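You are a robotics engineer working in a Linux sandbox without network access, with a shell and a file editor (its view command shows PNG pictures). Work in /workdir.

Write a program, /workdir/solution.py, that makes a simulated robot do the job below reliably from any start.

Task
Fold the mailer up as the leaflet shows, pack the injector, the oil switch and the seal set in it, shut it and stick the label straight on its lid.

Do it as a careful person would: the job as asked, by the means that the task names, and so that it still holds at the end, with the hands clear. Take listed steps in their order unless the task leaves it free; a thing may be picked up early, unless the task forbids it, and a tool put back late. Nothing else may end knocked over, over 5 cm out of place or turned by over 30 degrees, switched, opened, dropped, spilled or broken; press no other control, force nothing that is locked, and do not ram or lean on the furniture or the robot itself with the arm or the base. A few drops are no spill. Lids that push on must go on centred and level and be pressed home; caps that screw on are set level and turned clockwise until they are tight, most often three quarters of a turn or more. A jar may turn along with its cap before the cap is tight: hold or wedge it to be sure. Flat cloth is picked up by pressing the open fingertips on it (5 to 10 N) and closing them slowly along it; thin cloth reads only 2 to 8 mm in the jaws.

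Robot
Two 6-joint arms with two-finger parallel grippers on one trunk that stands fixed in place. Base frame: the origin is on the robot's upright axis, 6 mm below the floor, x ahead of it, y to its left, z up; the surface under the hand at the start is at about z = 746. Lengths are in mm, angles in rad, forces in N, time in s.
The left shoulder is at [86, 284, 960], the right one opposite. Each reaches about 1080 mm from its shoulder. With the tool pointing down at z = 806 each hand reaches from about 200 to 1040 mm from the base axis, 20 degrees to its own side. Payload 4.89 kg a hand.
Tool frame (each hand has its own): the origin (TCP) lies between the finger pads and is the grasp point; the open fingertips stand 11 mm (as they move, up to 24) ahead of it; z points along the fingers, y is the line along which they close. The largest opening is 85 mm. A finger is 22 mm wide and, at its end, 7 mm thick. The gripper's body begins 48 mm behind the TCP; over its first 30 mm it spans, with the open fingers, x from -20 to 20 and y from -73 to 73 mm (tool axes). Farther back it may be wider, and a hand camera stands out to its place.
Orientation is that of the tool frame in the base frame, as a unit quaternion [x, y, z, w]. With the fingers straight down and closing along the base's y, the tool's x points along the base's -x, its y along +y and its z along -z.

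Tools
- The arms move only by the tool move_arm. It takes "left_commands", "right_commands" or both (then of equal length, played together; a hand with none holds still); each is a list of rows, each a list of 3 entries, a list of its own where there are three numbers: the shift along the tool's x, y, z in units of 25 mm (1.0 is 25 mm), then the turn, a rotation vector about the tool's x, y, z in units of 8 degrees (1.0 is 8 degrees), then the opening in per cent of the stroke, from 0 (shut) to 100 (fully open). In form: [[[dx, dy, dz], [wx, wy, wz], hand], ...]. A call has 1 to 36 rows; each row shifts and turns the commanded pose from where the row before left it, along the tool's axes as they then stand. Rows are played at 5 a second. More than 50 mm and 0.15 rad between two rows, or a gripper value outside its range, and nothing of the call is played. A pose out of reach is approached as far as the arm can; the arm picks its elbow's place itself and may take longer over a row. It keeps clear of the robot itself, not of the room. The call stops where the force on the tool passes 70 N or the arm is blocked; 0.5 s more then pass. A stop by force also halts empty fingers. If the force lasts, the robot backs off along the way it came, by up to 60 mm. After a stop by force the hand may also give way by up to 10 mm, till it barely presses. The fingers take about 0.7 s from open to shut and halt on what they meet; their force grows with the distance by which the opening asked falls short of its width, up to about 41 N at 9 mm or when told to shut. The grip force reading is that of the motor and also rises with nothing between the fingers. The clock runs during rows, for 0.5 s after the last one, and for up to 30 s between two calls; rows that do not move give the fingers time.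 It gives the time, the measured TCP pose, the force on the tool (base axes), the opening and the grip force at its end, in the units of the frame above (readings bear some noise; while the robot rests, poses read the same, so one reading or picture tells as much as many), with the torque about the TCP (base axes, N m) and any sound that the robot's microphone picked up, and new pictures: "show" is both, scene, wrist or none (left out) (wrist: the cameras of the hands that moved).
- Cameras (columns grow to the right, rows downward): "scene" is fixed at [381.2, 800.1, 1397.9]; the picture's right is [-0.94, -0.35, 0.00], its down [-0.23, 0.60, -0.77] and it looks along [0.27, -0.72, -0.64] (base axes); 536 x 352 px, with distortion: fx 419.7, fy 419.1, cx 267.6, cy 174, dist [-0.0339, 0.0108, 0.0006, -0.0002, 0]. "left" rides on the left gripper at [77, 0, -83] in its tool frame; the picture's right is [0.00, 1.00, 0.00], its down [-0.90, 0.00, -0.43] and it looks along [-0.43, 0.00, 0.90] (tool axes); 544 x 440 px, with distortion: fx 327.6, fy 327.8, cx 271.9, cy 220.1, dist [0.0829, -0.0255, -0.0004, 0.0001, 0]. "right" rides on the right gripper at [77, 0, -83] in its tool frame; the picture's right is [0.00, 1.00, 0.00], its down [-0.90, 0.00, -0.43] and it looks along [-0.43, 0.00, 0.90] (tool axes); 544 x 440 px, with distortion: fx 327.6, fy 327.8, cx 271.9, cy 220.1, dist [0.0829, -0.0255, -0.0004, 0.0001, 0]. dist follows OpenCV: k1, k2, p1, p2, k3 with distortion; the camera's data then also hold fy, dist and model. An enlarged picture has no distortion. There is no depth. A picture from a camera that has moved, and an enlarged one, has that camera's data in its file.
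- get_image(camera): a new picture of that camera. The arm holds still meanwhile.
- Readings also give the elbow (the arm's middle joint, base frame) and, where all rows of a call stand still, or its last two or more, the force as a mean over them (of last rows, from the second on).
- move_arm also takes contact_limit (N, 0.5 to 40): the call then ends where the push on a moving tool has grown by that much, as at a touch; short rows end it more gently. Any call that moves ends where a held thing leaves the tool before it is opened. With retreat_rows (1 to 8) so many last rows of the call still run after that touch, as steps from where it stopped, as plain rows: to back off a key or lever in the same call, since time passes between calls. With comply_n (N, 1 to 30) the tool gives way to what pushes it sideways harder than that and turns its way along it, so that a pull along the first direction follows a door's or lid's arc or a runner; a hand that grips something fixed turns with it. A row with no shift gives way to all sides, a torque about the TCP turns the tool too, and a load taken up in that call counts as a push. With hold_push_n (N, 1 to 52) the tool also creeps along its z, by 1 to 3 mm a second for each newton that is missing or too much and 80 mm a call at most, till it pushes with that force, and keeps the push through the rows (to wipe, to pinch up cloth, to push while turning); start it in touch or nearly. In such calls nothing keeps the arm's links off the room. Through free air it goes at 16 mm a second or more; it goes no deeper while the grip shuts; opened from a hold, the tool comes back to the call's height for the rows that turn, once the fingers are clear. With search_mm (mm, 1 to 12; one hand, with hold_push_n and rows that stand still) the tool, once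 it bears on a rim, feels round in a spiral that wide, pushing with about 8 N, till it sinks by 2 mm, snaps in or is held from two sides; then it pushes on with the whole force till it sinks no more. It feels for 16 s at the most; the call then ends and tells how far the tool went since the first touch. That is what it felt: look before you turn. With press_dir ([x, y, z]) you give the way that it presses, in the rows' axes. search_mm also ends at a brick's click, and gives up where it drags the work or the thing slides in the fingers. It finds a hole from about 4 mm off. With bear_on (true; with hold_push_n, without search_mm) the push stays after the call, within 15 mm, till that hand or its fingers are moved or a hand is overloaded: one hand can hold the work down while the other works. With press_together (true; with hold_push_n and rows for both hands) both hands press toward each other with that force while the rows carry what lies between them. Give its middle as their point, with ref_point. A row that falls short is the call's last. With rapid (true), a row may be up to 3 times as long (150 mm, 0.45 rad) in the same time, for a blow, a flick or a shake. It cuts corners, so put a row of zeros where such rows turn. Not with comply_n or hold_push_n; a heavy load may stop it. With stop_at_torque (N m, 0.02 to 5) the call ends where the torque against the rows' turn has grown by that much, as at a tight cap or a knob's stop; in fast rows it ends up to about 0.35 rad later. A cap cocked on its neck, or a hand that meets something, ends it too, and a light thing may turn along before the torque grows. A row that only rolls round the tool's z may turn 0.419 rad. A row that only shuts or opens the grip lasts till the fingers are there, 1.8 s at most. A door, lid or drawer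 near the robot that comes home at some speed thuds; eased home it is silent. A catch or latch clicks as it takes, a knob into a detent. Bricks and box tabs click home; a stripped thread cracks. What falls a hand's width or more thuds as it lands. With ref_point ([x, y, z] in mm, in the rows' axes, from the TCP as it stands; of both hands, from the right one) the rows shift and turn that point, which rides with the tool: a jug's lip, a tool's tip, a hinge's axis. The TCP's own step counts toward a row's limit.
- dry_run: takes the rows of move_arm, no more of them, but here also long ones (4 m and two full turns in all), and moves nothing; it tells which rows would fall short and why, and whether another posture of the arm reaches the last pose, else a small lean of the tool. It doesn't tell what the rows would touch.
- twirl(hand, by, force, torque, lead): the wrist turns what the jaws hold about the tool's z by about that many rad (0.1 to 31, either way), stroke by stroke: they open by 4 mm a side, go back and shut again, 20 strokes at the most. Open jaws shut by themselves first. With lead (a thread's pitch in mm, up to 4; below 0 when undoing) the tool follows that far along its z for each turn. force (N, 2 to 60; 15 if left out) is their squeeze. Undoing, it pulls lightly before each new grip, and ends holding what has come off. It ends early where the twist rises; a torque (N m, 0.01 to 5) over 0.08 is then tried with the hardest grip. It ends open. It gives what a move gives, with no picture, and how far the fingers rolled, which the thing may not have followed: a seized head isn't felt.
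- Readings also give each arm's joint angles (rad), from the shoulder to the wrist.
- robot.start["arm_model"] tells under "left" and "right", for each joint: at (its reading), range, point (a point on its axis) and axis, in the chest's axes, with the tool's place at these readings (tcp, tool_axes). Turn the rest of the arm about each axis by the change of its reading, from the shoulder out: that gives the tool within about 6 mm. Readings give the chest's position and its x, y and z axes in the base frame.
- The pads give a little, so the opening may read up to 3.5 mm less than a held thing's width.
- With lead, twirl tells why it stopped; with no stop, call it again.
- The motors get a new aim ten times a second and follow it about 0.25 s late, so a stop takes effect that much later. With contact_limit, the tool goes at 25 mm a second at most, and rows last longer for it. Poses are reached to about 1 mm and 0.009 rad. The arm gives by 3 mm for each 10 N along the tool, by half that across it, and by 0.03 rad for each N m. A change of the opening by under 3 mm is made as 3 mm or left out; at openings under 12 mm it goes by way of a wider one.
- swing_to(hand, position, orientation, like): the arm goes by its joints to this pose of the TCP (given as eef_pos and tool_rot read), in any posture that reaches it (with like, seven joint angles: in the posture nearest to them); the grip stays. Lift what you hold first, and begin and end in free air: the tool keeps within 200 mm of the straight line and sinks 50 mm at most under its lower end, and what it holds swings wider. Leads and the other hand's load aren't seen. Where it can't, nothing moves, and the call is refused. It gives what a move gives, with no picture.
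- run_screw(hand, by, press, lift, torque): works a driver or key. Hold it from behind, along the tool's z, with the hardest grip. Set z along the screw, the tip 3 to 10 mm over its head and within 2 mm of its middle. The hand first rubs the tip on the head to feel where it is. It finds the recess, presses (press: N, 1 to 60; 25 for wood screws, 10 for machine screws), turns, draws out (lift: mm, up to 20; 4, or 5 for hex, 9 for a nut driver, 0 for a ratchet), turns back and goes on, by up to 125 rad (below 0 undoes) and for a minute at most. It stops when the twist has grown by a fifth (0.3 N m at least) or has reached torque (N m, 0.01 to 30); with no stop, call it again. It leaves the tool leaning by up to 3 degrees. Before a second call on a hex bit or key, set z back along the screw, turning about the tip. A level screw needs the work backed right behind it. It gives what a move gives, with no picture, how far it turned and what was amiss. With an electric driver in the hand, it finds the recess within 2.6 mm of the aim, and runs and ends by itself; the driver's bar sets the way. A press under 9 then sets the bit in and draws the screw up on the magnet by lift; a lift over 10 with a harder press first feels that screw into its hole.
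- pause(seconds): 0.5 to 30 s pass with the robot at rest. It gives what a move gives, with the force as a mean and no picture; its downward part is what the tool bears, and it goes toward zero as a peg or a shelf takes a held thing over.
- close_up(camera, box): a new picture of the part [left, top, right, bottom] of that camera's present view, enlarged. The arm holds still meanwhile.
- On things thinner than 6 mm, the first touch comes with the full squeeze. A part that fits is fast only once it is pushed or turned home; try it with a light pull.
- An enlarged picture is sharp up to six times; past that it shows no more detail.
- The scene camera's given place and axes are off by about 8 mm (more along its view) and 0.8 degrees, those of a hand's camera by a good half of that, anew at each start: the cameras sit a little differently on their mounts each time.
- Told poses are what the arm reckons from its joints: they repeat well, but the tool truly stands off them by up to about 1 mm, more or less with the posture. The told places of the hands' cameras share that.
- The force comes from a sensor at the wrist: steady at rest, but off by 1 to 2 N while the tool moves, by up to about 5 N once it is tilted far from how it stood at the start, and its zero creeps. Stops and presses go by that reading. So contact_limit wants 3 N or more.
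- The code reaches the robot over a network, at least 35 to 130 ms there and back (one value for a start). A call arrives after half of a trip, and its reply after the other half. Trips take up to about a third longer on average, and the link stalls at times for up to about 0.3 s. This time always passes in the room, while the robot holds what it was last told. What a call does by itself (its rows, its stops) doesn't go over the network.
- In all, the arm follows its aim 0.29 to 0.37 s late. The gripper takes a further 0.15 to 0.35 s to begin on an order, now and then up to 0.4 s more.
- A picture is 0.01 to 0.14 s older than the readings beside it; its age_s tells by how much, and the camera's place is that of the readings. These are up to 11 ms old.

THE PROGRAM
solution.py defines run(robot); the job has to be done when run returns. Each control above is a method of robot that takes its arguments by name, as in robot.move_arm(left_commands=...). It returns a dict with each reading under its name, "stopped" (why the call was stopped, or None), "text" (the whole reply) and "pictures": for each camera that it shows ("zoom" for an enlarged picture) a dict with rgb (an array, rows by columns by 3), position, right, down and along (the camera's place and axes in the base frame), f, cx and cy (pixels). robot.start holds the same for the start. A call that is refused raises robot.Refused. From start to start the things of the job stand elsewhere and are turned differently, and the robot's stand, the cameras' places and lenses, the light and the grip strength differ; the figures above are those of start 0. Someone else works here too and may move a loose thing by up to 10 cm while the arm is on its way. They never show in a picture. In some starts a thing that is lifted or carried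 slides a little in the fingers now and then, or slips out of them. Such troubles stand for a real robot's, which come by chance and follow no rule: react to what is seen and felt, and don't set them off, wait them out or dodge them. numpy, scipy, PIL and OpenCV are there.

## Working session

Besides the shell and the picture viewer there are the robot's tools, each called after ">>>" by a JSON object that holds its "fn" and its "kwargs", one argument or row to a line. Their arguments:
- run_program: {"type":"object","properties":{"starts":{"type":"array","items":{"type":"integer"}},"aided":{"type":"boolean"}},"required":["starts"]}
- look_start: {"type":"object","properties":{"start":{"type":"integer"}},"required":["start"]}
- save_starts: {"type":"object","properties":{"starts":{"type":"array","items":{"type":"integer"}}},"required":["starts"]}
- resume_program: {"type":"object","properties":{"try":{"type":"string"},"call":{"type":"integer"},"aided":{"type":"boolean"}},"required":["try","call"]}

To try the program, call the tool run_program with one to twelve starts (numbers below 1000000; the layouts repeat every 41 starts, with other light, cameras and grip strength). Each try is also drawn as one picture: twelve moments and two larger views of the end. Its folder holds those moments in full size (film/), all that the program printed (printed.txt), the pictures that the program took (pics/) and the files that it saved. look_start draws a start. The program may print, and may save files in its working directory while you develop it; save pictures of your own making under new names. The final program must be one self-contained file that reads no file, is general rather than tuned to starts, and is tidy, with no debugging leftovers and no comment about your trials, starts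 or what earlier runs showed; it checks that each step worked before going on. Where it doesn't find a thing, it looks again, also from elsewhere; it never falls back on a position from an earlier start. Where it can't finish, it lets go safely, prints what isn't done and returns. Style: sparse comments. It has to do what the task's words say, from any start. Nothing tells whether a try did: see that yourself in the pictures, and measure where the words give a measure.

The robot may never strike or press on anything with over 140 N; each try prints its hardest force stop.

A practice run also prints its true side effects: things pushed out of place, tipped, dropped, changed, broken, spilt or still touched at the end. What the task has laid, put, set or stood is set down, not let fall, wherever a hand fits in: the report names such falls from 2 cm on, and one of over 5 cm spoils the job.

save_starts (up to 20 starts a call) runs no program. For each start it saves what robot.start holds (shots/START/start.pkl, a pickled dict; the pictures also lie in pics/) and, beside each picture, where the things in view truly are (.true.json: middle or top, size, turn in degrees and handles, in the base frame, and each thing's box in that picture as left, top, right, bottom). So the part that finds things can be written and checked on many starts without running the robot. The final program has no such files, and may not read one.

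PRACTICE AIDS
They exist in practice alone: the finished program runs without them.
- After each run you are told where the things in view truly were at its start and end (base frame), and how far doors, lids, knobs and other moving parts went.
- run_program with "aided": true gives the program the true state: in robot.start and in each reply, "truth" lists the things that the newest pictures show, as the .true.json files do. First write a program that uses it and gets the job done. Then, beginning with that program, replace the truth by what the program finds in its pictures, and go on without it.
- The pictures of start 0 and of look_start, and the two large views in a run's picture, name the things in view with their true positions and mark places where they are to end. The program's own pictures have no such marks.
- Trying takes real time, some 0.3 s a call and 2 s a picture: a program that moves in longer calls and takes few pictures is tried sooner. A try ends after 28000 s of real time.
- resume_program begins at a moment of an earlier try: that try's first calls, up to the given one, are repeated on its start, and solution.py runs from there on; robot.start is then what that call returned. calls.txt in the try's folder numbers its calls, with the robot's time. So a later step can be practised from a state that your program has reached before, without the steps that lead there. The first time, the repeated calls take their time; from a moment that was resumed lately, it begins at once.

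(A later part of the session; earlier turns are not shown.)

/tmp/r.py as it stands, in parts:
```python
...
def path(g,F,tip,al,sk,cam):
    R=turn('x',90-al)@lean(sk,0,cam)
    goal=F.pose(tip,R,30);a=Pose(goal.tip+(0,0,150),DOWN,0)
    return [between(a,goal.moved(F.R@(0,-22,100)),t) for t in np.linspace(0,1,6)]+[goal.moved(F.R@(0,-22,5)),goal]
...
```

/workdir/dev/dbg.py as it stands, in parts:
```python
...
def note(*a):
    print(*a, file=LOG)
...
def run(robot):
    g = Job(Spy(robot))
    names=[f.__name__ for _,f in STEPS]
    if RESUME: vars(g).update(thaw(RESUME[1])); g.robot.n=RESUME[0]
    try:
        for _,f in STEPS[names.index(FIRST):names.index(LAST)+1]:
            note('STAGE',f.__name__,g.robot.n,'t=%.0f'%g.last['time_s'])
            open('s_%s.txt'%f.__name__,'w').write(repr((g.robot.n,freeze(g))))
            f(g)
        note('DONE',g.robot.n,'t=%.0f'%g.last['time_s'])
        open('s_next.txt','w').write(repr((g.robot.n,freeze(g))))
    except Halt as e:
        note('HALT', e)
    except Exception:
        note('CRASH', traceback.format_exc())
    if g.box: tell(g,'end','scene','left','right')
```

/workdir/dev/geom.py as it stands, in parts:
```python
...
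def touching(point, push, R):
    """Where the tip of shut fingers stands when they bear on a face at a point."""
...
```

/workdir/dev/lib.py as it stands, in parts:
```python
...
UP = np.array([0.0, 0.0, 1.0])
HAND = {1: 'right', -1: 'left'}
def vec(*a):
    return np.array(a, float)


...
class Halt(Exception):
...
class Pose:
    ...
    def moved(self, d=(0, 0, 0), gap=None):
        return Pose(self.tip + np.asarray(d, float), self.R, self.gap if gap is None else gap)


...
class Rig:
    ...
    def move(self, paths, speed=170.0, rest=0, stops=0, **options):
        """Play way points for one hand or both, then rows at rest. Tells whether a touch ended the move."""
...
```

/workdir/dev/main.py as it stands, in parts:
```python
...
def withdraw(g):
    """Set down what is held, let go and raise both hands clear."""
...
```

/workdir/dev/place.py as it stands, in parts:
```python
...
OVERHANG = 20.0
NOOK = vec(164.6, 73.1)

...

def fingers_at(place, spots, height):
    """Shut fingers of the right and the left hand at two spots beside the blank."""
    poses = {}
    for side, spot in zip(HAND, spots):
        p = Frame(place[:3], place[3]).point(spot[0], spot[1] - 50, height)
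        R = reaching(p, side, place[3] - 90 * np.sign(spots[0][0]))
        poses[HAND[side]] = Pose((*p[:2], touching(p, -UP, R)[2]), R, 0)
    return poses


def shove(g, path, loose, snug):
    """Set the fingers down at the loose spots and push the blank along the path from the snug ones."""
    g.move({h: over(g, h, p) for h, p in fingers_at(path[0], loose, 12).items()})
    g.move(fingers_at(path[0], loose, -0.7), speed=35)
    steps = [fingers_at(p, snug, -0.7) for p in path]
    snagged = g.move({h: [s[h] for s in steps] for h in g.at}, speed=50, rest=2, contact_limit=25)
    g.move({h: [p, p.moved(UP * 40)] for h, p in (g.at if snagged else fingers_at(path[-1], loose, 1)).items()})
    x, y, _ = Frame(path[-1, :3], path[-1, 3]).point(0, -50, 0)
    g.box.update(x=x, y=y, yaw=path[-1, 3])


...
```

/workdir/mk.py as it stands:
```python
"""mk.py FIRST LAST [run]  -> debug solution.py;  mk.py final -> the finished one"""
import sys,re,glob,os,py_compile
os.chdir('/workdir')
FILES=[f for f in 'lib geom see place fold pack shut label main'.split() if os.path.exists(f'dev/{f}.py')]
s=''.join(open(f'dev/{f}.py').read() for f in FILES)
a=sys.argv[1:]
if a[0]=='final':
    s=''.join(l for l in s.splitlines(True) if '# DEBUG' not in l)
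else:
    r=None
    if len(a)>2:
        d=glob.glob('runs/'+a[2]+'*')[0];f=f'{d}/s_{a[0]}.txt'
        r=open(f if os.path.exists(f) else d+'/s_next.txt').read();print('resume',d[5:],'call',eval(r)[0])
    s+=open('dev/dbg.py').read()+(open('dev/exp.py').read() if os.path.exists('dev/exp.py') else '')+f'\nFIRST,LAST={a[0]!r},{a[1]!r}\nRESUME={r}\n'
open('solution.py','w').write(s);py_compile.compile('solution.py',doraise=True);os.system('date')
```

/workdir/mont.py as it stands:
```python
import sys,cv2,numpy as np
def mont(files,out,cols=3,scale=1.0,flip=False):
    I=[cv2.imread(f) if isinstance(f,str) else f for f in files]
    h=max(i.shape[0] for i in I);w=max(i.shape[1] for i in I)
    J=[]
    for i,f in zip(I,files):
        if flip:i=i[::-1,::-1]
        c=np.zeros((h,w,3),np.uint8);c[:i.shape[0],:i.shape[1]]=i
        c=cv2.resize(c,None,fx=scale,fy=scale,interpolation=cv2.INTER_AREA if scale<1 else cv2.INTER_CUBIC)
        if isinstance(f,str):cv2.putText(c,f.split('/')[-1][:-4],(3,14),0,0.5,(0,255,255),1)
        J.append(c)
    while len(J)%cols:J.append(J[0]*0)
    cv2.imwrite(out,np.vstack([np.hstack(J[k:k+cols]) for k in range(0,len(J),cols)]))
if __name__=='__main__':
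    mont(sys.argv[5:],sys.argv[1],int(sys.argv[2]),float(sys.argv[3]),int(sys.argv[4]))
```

View /tmp/a.png

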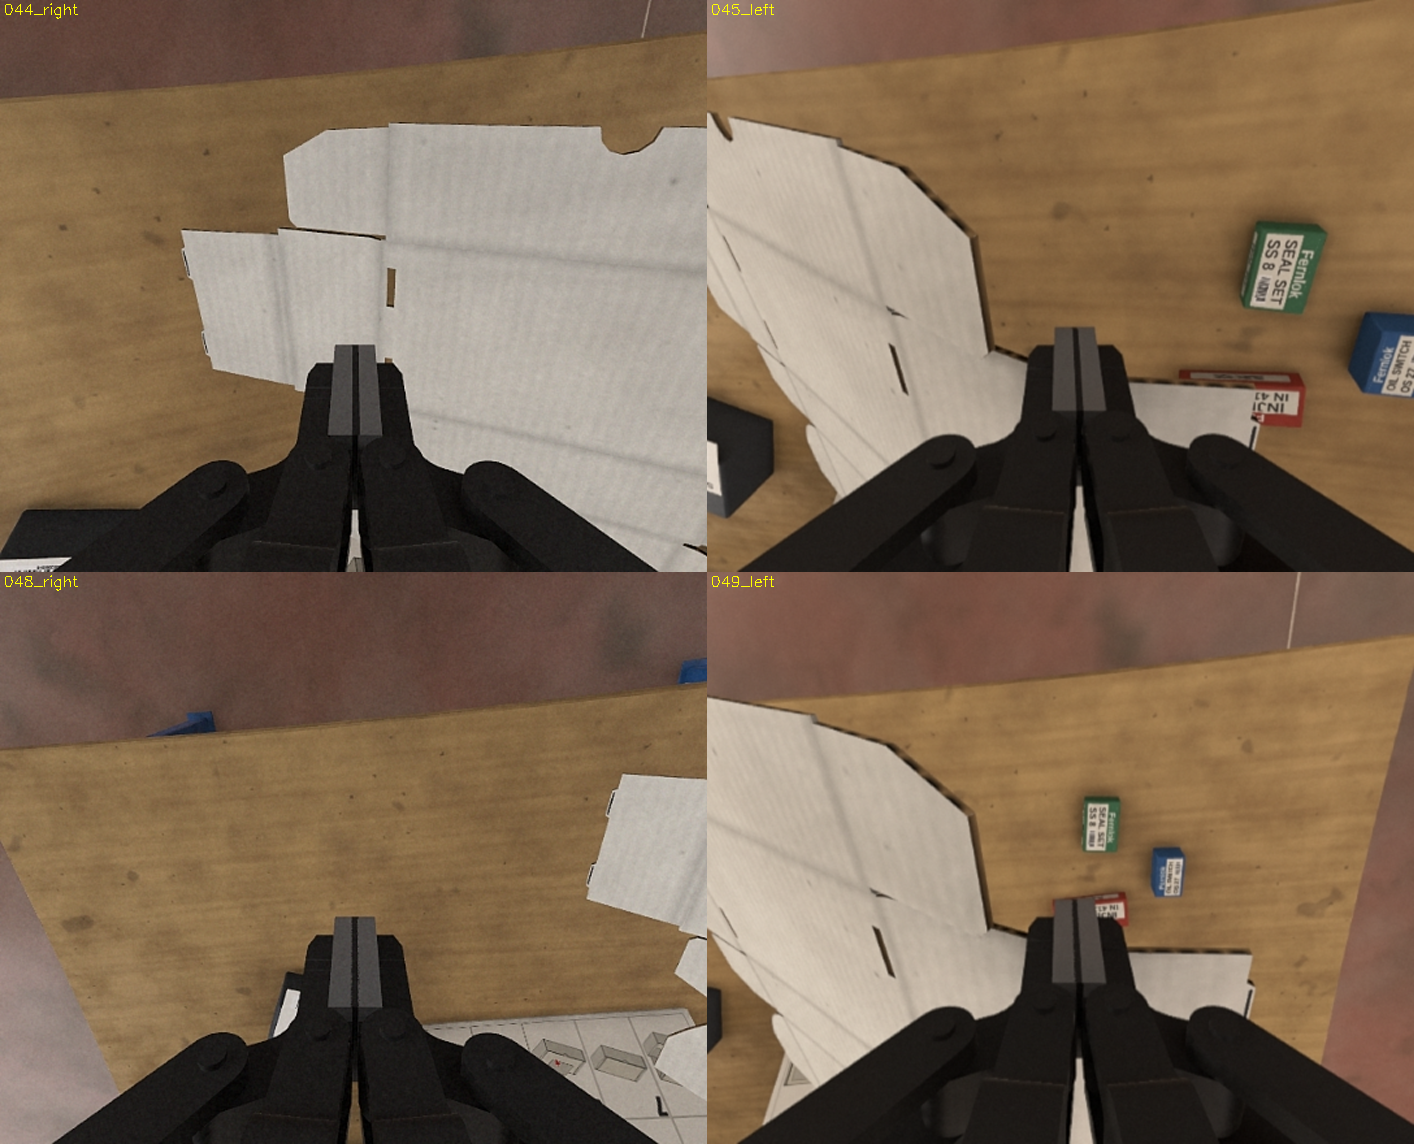

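```bash
cd /workdir/runs/055_start50/pics; python3 /workdir/mont.py /tmp/a.png 2 1.6 0 056_left.png 058_left.png
```

```text
(no output)
```

View /tmp/a.png

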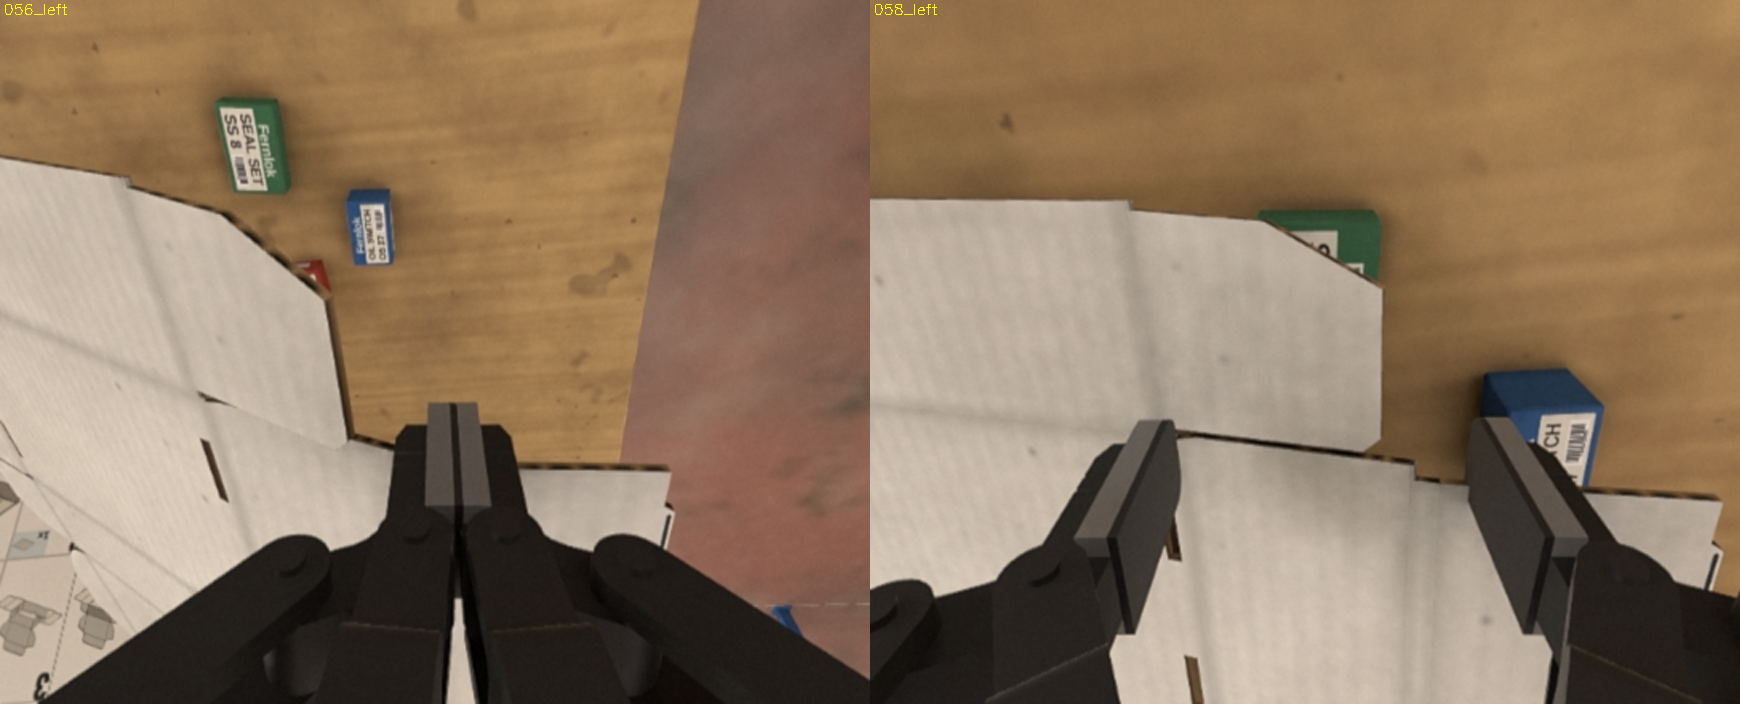

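```bash
cd /workdir; python3 - <<'E'
def sub(f,a,b):
    s=open(f).read(); assert s.count(a)==1,(f,a,s.count(a)); open(f,'w').write(s.replace(a,b))
sub('dev/place.py','''def fingers_at(place, spots, height):
    """Shut fingers of the right and the left hand at two spots beside the blank."""''','''def fingers_at(place, spots, height, gap=4):
    """The right and the left hand at two spots beside the blank, a little open so as not to nip its edge."""''')
sub('dev/place.py',"touching(p, -UP, R)[2]), R, 0)","touching(p, -UP, R)[2] + gap / 2 * abs(R[2, 1])), R, gap)")
sub('dev/place.py',"NOOK = vec(164.6, 73.1)","NOOK = vec(166.6, 73.1)")
sub('dev/place.py',"""    g.move({h: [p, p.moved(UP * 40)] for h, p in (g.at if snagged else fingers_at(path[-1], loose, 1)).items()})
""","""    free = g.at if snagged else fingers_at(path[-1], loose, 1)
    g.move({h: [p] + 4 * [p.moved(UP, 10)] + [p.moved(UP * 40, 10)] for h, p in free.items()})
""")
sub('dev/place.py',"def fingers_at(place, spots, height, gap=4):","def fingers_at(place, spots, height):")
sub('dev/place.py',"""    poses = {}
    for side, spot in zip(HAND, spots):""","""    poses, gap = {}, 4
    for side, spot in zip(HAND, spots):""")
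sub('dev/dbg.py',"        note('HALT', e)\n","        note('HALT', e); withdraw(g)\n")
E
for r in runs/055_*; do echo -n "${r:5} "; sed -n '/STAGE pack/,/STAGE fold_wings/p' $r/log.txt | grep CART | tail -3 | sed 's/CART \(...\).* \/ /\1 /' | tr '\n' '|'; grep -E "SEE lid (50|64)" $r/log.txt | sed 's/.*lid=/ /' | tr '\n' ' '; grep -c -E "SEARCHED|thud" $r/log.txt; done
cat > dev/exp.py <<'E'
def find_lettering(*a): return None
E
python3 mk.py stick_label stick_label 055_start99
```

```text
055_start107 inj -24.7,30.0,15 -0d t0|sea -20.0,-22.9,15 -0d t0|oil 53.8,-10.9,20 -89d t0| 55 tuck=120  59 tuck=118 0
055_start41 inj -25.6,30.7,14 0d t0|sea -21.3,-22.2,14 0d t0|oil 52.6,-10.8,19 -89d t0| 54 tuck=118  65 tuck=117 0
055_start42 inj -25.4,29.6,14 -0d t0|sea -20.1,-21.2,14 -0d t0|oil 52.5,-11.4,19 90d t0| 50 tuck=119  59 tuck=119 0
055_start50 1
055_start56 inj -24.7,28.9,15 1d t0|sea -19.2,-23.2,15 1d t0|oil 51.9,-11.0,20 -89d t0| 51 tuck=121  60 tuck=120 0
055_start61 inj -24.1,30.3,15 0d t0|sea -20.2,-22.6,15 0d t0|oil 53.0,-10.7,20 -90d t0| 53 tuck=120  63 tuck=118 0
055_start62 inj -25.2,29.8,14 1d t0|sea -19.9,-21.9,14 -0d t0|oil 53.2,-12.6,19 90d t0| 48 tuck=118  61 tuck=119 0
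055_start88 inj -24.8,31.0,14 1d t0|sea -19.9,-21.4,14 -0d t0|oil 54.8,-11.9,19 -89d t0| 52 tuck=119  61 tuck=118 0
055_start97 inj -22.6,29.2,14 0d t0|sea -19.9,-23.2,14 0d t0|oil 54.2,-13.2,19 -90d t0| 55 tuck=120  61 tuck=121 0
055_start99 inj -25.3,29.8,14 -0d t0|sea -19.7,-23.0,14 1d t0|oil 53.8,-13.9,19 90d t0| 53 tuck=118  65 tuck=117 0
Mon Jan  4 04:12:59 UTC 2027
resume 055_start99 call 297
```

>>> {"fn": "resume_program", "kwargs": {
  "try": "055_start99",
  "call": 297,
  "aided": true
}}

```text
start 99: the program ran to its end; ended at 629 s after 35 calls; force stops 0; side effects: none; picture: runs/056_start99/film.png
truly, at the start (base frame, mm): mailer middle [645.0, 2.0, 738.0], turned -73.0 degrees; injector middle [823.0, 264.0, 748.0], turned -26.0 degrees; mailer inside top [649.0, 3.0, 740.0], turned -73.0 degrees; oil switch middle [715.0, 462.0, 753.0], turned 126.0 degrees; seal set middle [946.0, 211.0, 748.0], turned -170.0 degrees; label middle [701.0, -345.0, 812.0], turned -72.0 degrees; mailer right wall top middle [695.0, -158.0, 738.0], turned to 0.0 degrees (shut 90.0, open 0.0); mailer right inner wall middle [705.0, -190.0, 738.0], turned to 0.0 degrees (shut 90.0, open 0.0); mailer right outer wall middle [685.0, -126.0, 738.0], turned to 0.0 degrees (shut 90.0, open 0.0); mailer right front ear middle [597.0, -147.0, 738.0], turned to -0.0 degrees (shut 90.0, open 0.0); label feeder middle [736.0, -333.0, 774.0], turned -72.0 degrees; mailer right back ear middle [770.0, -93.0, 738.0], turned to 0.0 degrees (shut 90.0, open 0.0); mailer front wall middle [558.0, -26.0, 738.0], turned to 0.0 degrees (shut 90.0, open 0.0); mailer back wall middle [733.0, 29.0, 738.0], turned to -0.0 degrees (shut 90.0, open 0.0);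 mailer right lid wing middle [855.0, -53.0, 738.0], turned to 0.0 degrees (shut 90.0, open 0.0); mailer left inner wall middle [585.0, 194.0, 738.0], turned to 0.0 degrees (shut 90.0, open 0.0)
truly, at the end (base frame, mm): label middle [703.0, -344.0, 813.0], turned -72.0 degrees; label feeder middle [736.0, -333.0, 774.0], turned -72.0 degrees; mailer left wall top middle [630.0, 95.0, 799.0], turned to 92.9 degrees (shut 90.0, open 0.0); mailer left lid wing middle [630.0, 86.0, 775.0], turned to 93.4 degrees (shut 90.0, open 0.0); mailer left outer wall middle [630.0, 98.0, 769.0], turned to 89.6 degrees (shut 90.0, open 0.0); mailer left inner wall middle [630.0, 91.0, 769.0], turned to 86.5 degrees (shut 90.0, open 0.0); mailer lid middle [625.0, -5.0, 797.0], turned to 91.3 degrees (shut 90.0, open 0.0); mailer back wall middle [685.0, -8.0, 769.0], turned to 90.9 degrees (shut 90.0, open 0.0); mailer tuck flap middle [566.0, -2.0, 768.0], turned to 88.2 degrees (shut 90.0, open 0.0); mailer front wall middle [563.0, -1.0, 769.0], turned to 89.4 degrees (shut 90.0, open 0.0); mailer right wall top middle [619.0, -105.0, 800.0], turned to 87.1 degrees (shut 90.0, open 0.0); mailer right outer wall middle [619.0, -108.0, 769.0], turned to 89.6 degrees (shut 90.0, open 0.0); mailer right inner wall middle [619.0, -101.0, 770.0], turned to 92.3 degrees (shut 90.0, open 0.0)
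truly, parts that move: mailer right wall top turns from 90 (shut) to 0 (open) degrees: 0 at the start, -0.1 to 92.4 on the way, 87.1 at the end; mailer right inner wall turns from 90 (shut) to 0 (open) degrees: 0 at the start, -0.1 to 121.8 on the way, 92.3 at the end; mailer right outer wall turns from 90 (shut) to 0 (open) degrees: 0 at the start, 0 to 90.5 on the way, 89.6 at the end; mailer right front ear turns from 90 (shut) to 0 (open) degrees: -0 at the start, -25.4 to 153 on the way, 89.5 at the end; mailer right back ear turns from 90 (shut) to 0 (open) degrees: 0 at the start, -20.2 to 152.1 on the way, 89.6 at the end; mailer front wall turns from 90 (shut) to 0 (open) degrees: 0 at the start, -0.1 to 145.5 on the way, 89.4 at the end; mailer back wall turns from 90 (shut) to 0 (open) degrees: -0 at the start, -0.6 to 145 on the way, 90.9 at the end; mailer right lid wing turns from 90 (shut) to 0 (open) degrees: 0 at the start, 0 to 155.6 on the way, 91.6 at the end
```

```bash
cd /workdir; tail -9 runs/056_start99/log.txt | cut -c1-140; cat > dev/exp.py <<'E'
_m=measure
def measure(g,v,r):
    if len(v)==1: raise Halt('injected')
    _m(g,v,r)
E
python3 mk.py pack pack 055_start99
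```

```text
t=615.2 | r 383,82,88 e -1,2,-1 F -3,2,-4 g 0.3
t=617.0 | r 382,84,89 e -1,2,-2 F -4,1,-4 g 14.1
t=619.1 | r 392,57,110 e -1,2,-1 F -3,2,-4 g 14.1
HALT the label is not seen over the lid
t=621.1 | r 392,56,109 e -1,1,-2 F -3,2,-4 g 27.9
t=626.0 | r 393,57,212 e -1,2,-1 F -3,2,-4 g 27.9
t=628.0 | l -160,70,253 e 1,0,0 F 0,0,-1 g 14.1
t=628.9 | l -160,70,253 e 1,0,0 F 0,0,-1 g 14.1
SEE end err -0.3,-0.2,-0.2 0.3d t0 | 
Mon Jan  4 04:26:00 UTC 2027
resume 055_start99 call 161
```

>>> {"fn": "resume_program", "kwargs": {
  "try": "055_start99",
  "call": 161,
  "aided": true
}}

```text
start 99: the program ran to its end; ended at 370 s after 24 calls; force stops 0; side effects: none; picture: runs/057_start99/film.png
truly, at the start (base frame, mm): mailer middle [645.0, 2.0, 738.0], turned -73.0 degrees; injector middle [823.0, 264.0, 748.0], turned -26.0 degrees; mailer inside top [649.0, 3.0, 740.0], turned -73.0 degrees; oil switch middle [715.0, 462.0, 753.0], turned 126.0 degrees; seal set middle [946.0, 211.0, 748.0], turned -170.0 degrees; label middle [701.0, -345.0, 812.0], turned -72.0 degrees; mailer right wall top middle [695.0, -158.0, 738.0], turned to 0.0 degrees (shut 90.0, open 0.0); mailer right inner wall middle [705.0, -190.0, 738.0], turned to 0.0 degrees (shut 90.0, open 0.0); mailer right outer wall middle [685.0, -126.0, 738.0], turned to 0.0 degrees (shut 90.0, open 0.0); mailer right front ear middle [597.0, -147.0, 738.0], turned to -0.0 degrees (shut 90.0, open 0.0); label feeder middle [736.0, -333.0, 774.0], turned -72.0 degrees; mailer right back ear middle [770.0, -93.0, 738.0], turned to 0.0 degrees (shut 90.0, open 0.0); mailer front wall middle [558.0, -26.0, 738.0], turned to 0.0 degrees (shut 90.0, open 0.0); mailer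 back wall middle [733.0, 29.0, 738.0], turned to -0.0 degrees (shut 90.0, open 0.0); mailer right lid wing middle [855.0, -53.0, 738.0], turned to 0.0 degrees (shut 90.0, open 0.0); mailer left inner wall middle [585.0, 194.0, 738.0], turned to 0.0 degrees (shut 90.0, open 0.0)
truly, at the end (base frame, mm): mailer middle [620.0, -6.0, 738.0], turned -94.0 degrees; injector middle [613.0, 174.0, 748.0], turned -94.0 degrees; mailer inside top [624.0, -6.0, 740.0], turned -94.0 degrees; oil switch middle [715.0, 462.0, 753.0], turned 126.0 degrees; seal set middle [886.0, 363.0, 748.0], turned -169.0 degrees; label middle [701.0, -345.0, 812.0], turned -72.0 degrees; mailer left lid wing middle [689.0, 104.0, 860.0], turned to 0.0 degrees (shut 90.0, open 0.0); mailer right lid wing middle [675.0, -124.0, 861.0], turned to -0.0 degrees (shut 90.0, open 0.0); mailer left wall top middle [626.0, 94.0, 799.0], turned to 92.9 degrees (shut 90.0, open 0.0); mailer tuck flap middle [681.0, -10.0, 946.0], turned to 1.1 degrees (shut 90.0, open 0.0); mailer left outer wall middle [627.0, 97.0, 769.0], turned to 89.6 degrees (shut 90.0, open 0.0); mailer left inner wall middle [626.0, 90.0, 769.0], turned to 86.4 degrees (shut 90.0, open 0.0); mailer left back ear middle [661.0, 92.0, 768.0], turned to 89.5 degrees (shut 90.0, open 0.0); mailer lid middle [682.0, -10.0, 859.0], turned to 0.9 degrees (shut 90.0, open 0.0); mailer right wall top middle [614.0, -106.0, 799.0], turned to 89.8 degrees (shut 90.0, open 0.0); mailer right outer wall middle [614.0, -109.0, 769.0], turned to 89.5 degrees (shut 90.0, open 0.0)
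truly, parts that move: mailer right wall top turns from 90 (shut) to 0 (open) degrees: 0 at the start, -0.1 to 92.4 on the way, 89.8 at the end; mailer right inner wall turns from 90 (shut) to 0 (open) degrees: 0 at the start, -0.1 to 121.8 on the way, 89.6 at the end; mailer right outer wall turns from 90 (shut) to 0 (open) degrees: 0 at the start, 0 to 90.5 on the way, 89.5 at the end; mailer right front ear turns from 90 (shut) to 0 (open) degrees: -0 at the start, -25.4 to 153 on the way, 89.5 at the end; mailer right back ear turns from 90 (shut) to 0 (open) degrees: 0 at the start, -20.2 to 152.1 on the way, 89.5 at the end; mailer front wall turns from 90 (shut) to 0 (open) degrees: 0 at the start, -0.1 to 145.5 on the way, 89.4 at the end; mailer back wall turns from 90 (shut) to 0 (open) degrees: -0 at the start, -0.6 to 145 on the way, 89.3 at the end; mailer right lid wing turns from 90 (shut) to 0 (open) degrees: 0 at the start, 0 to 0 on the way, -0 at the end
```

```bash
cd /workdir; rm dev/exp.py; python3 mk.py final; awk 'length>120{print FNR": "length}' solution.py; grep -nE "note\(|tell\(|versus|DEBUG|fake" solution.py; md5sum solution.py
```

```text
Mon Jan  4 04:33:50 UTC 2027
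c9c1364d8d4f5f3369594b906336d84f  solution.py
```

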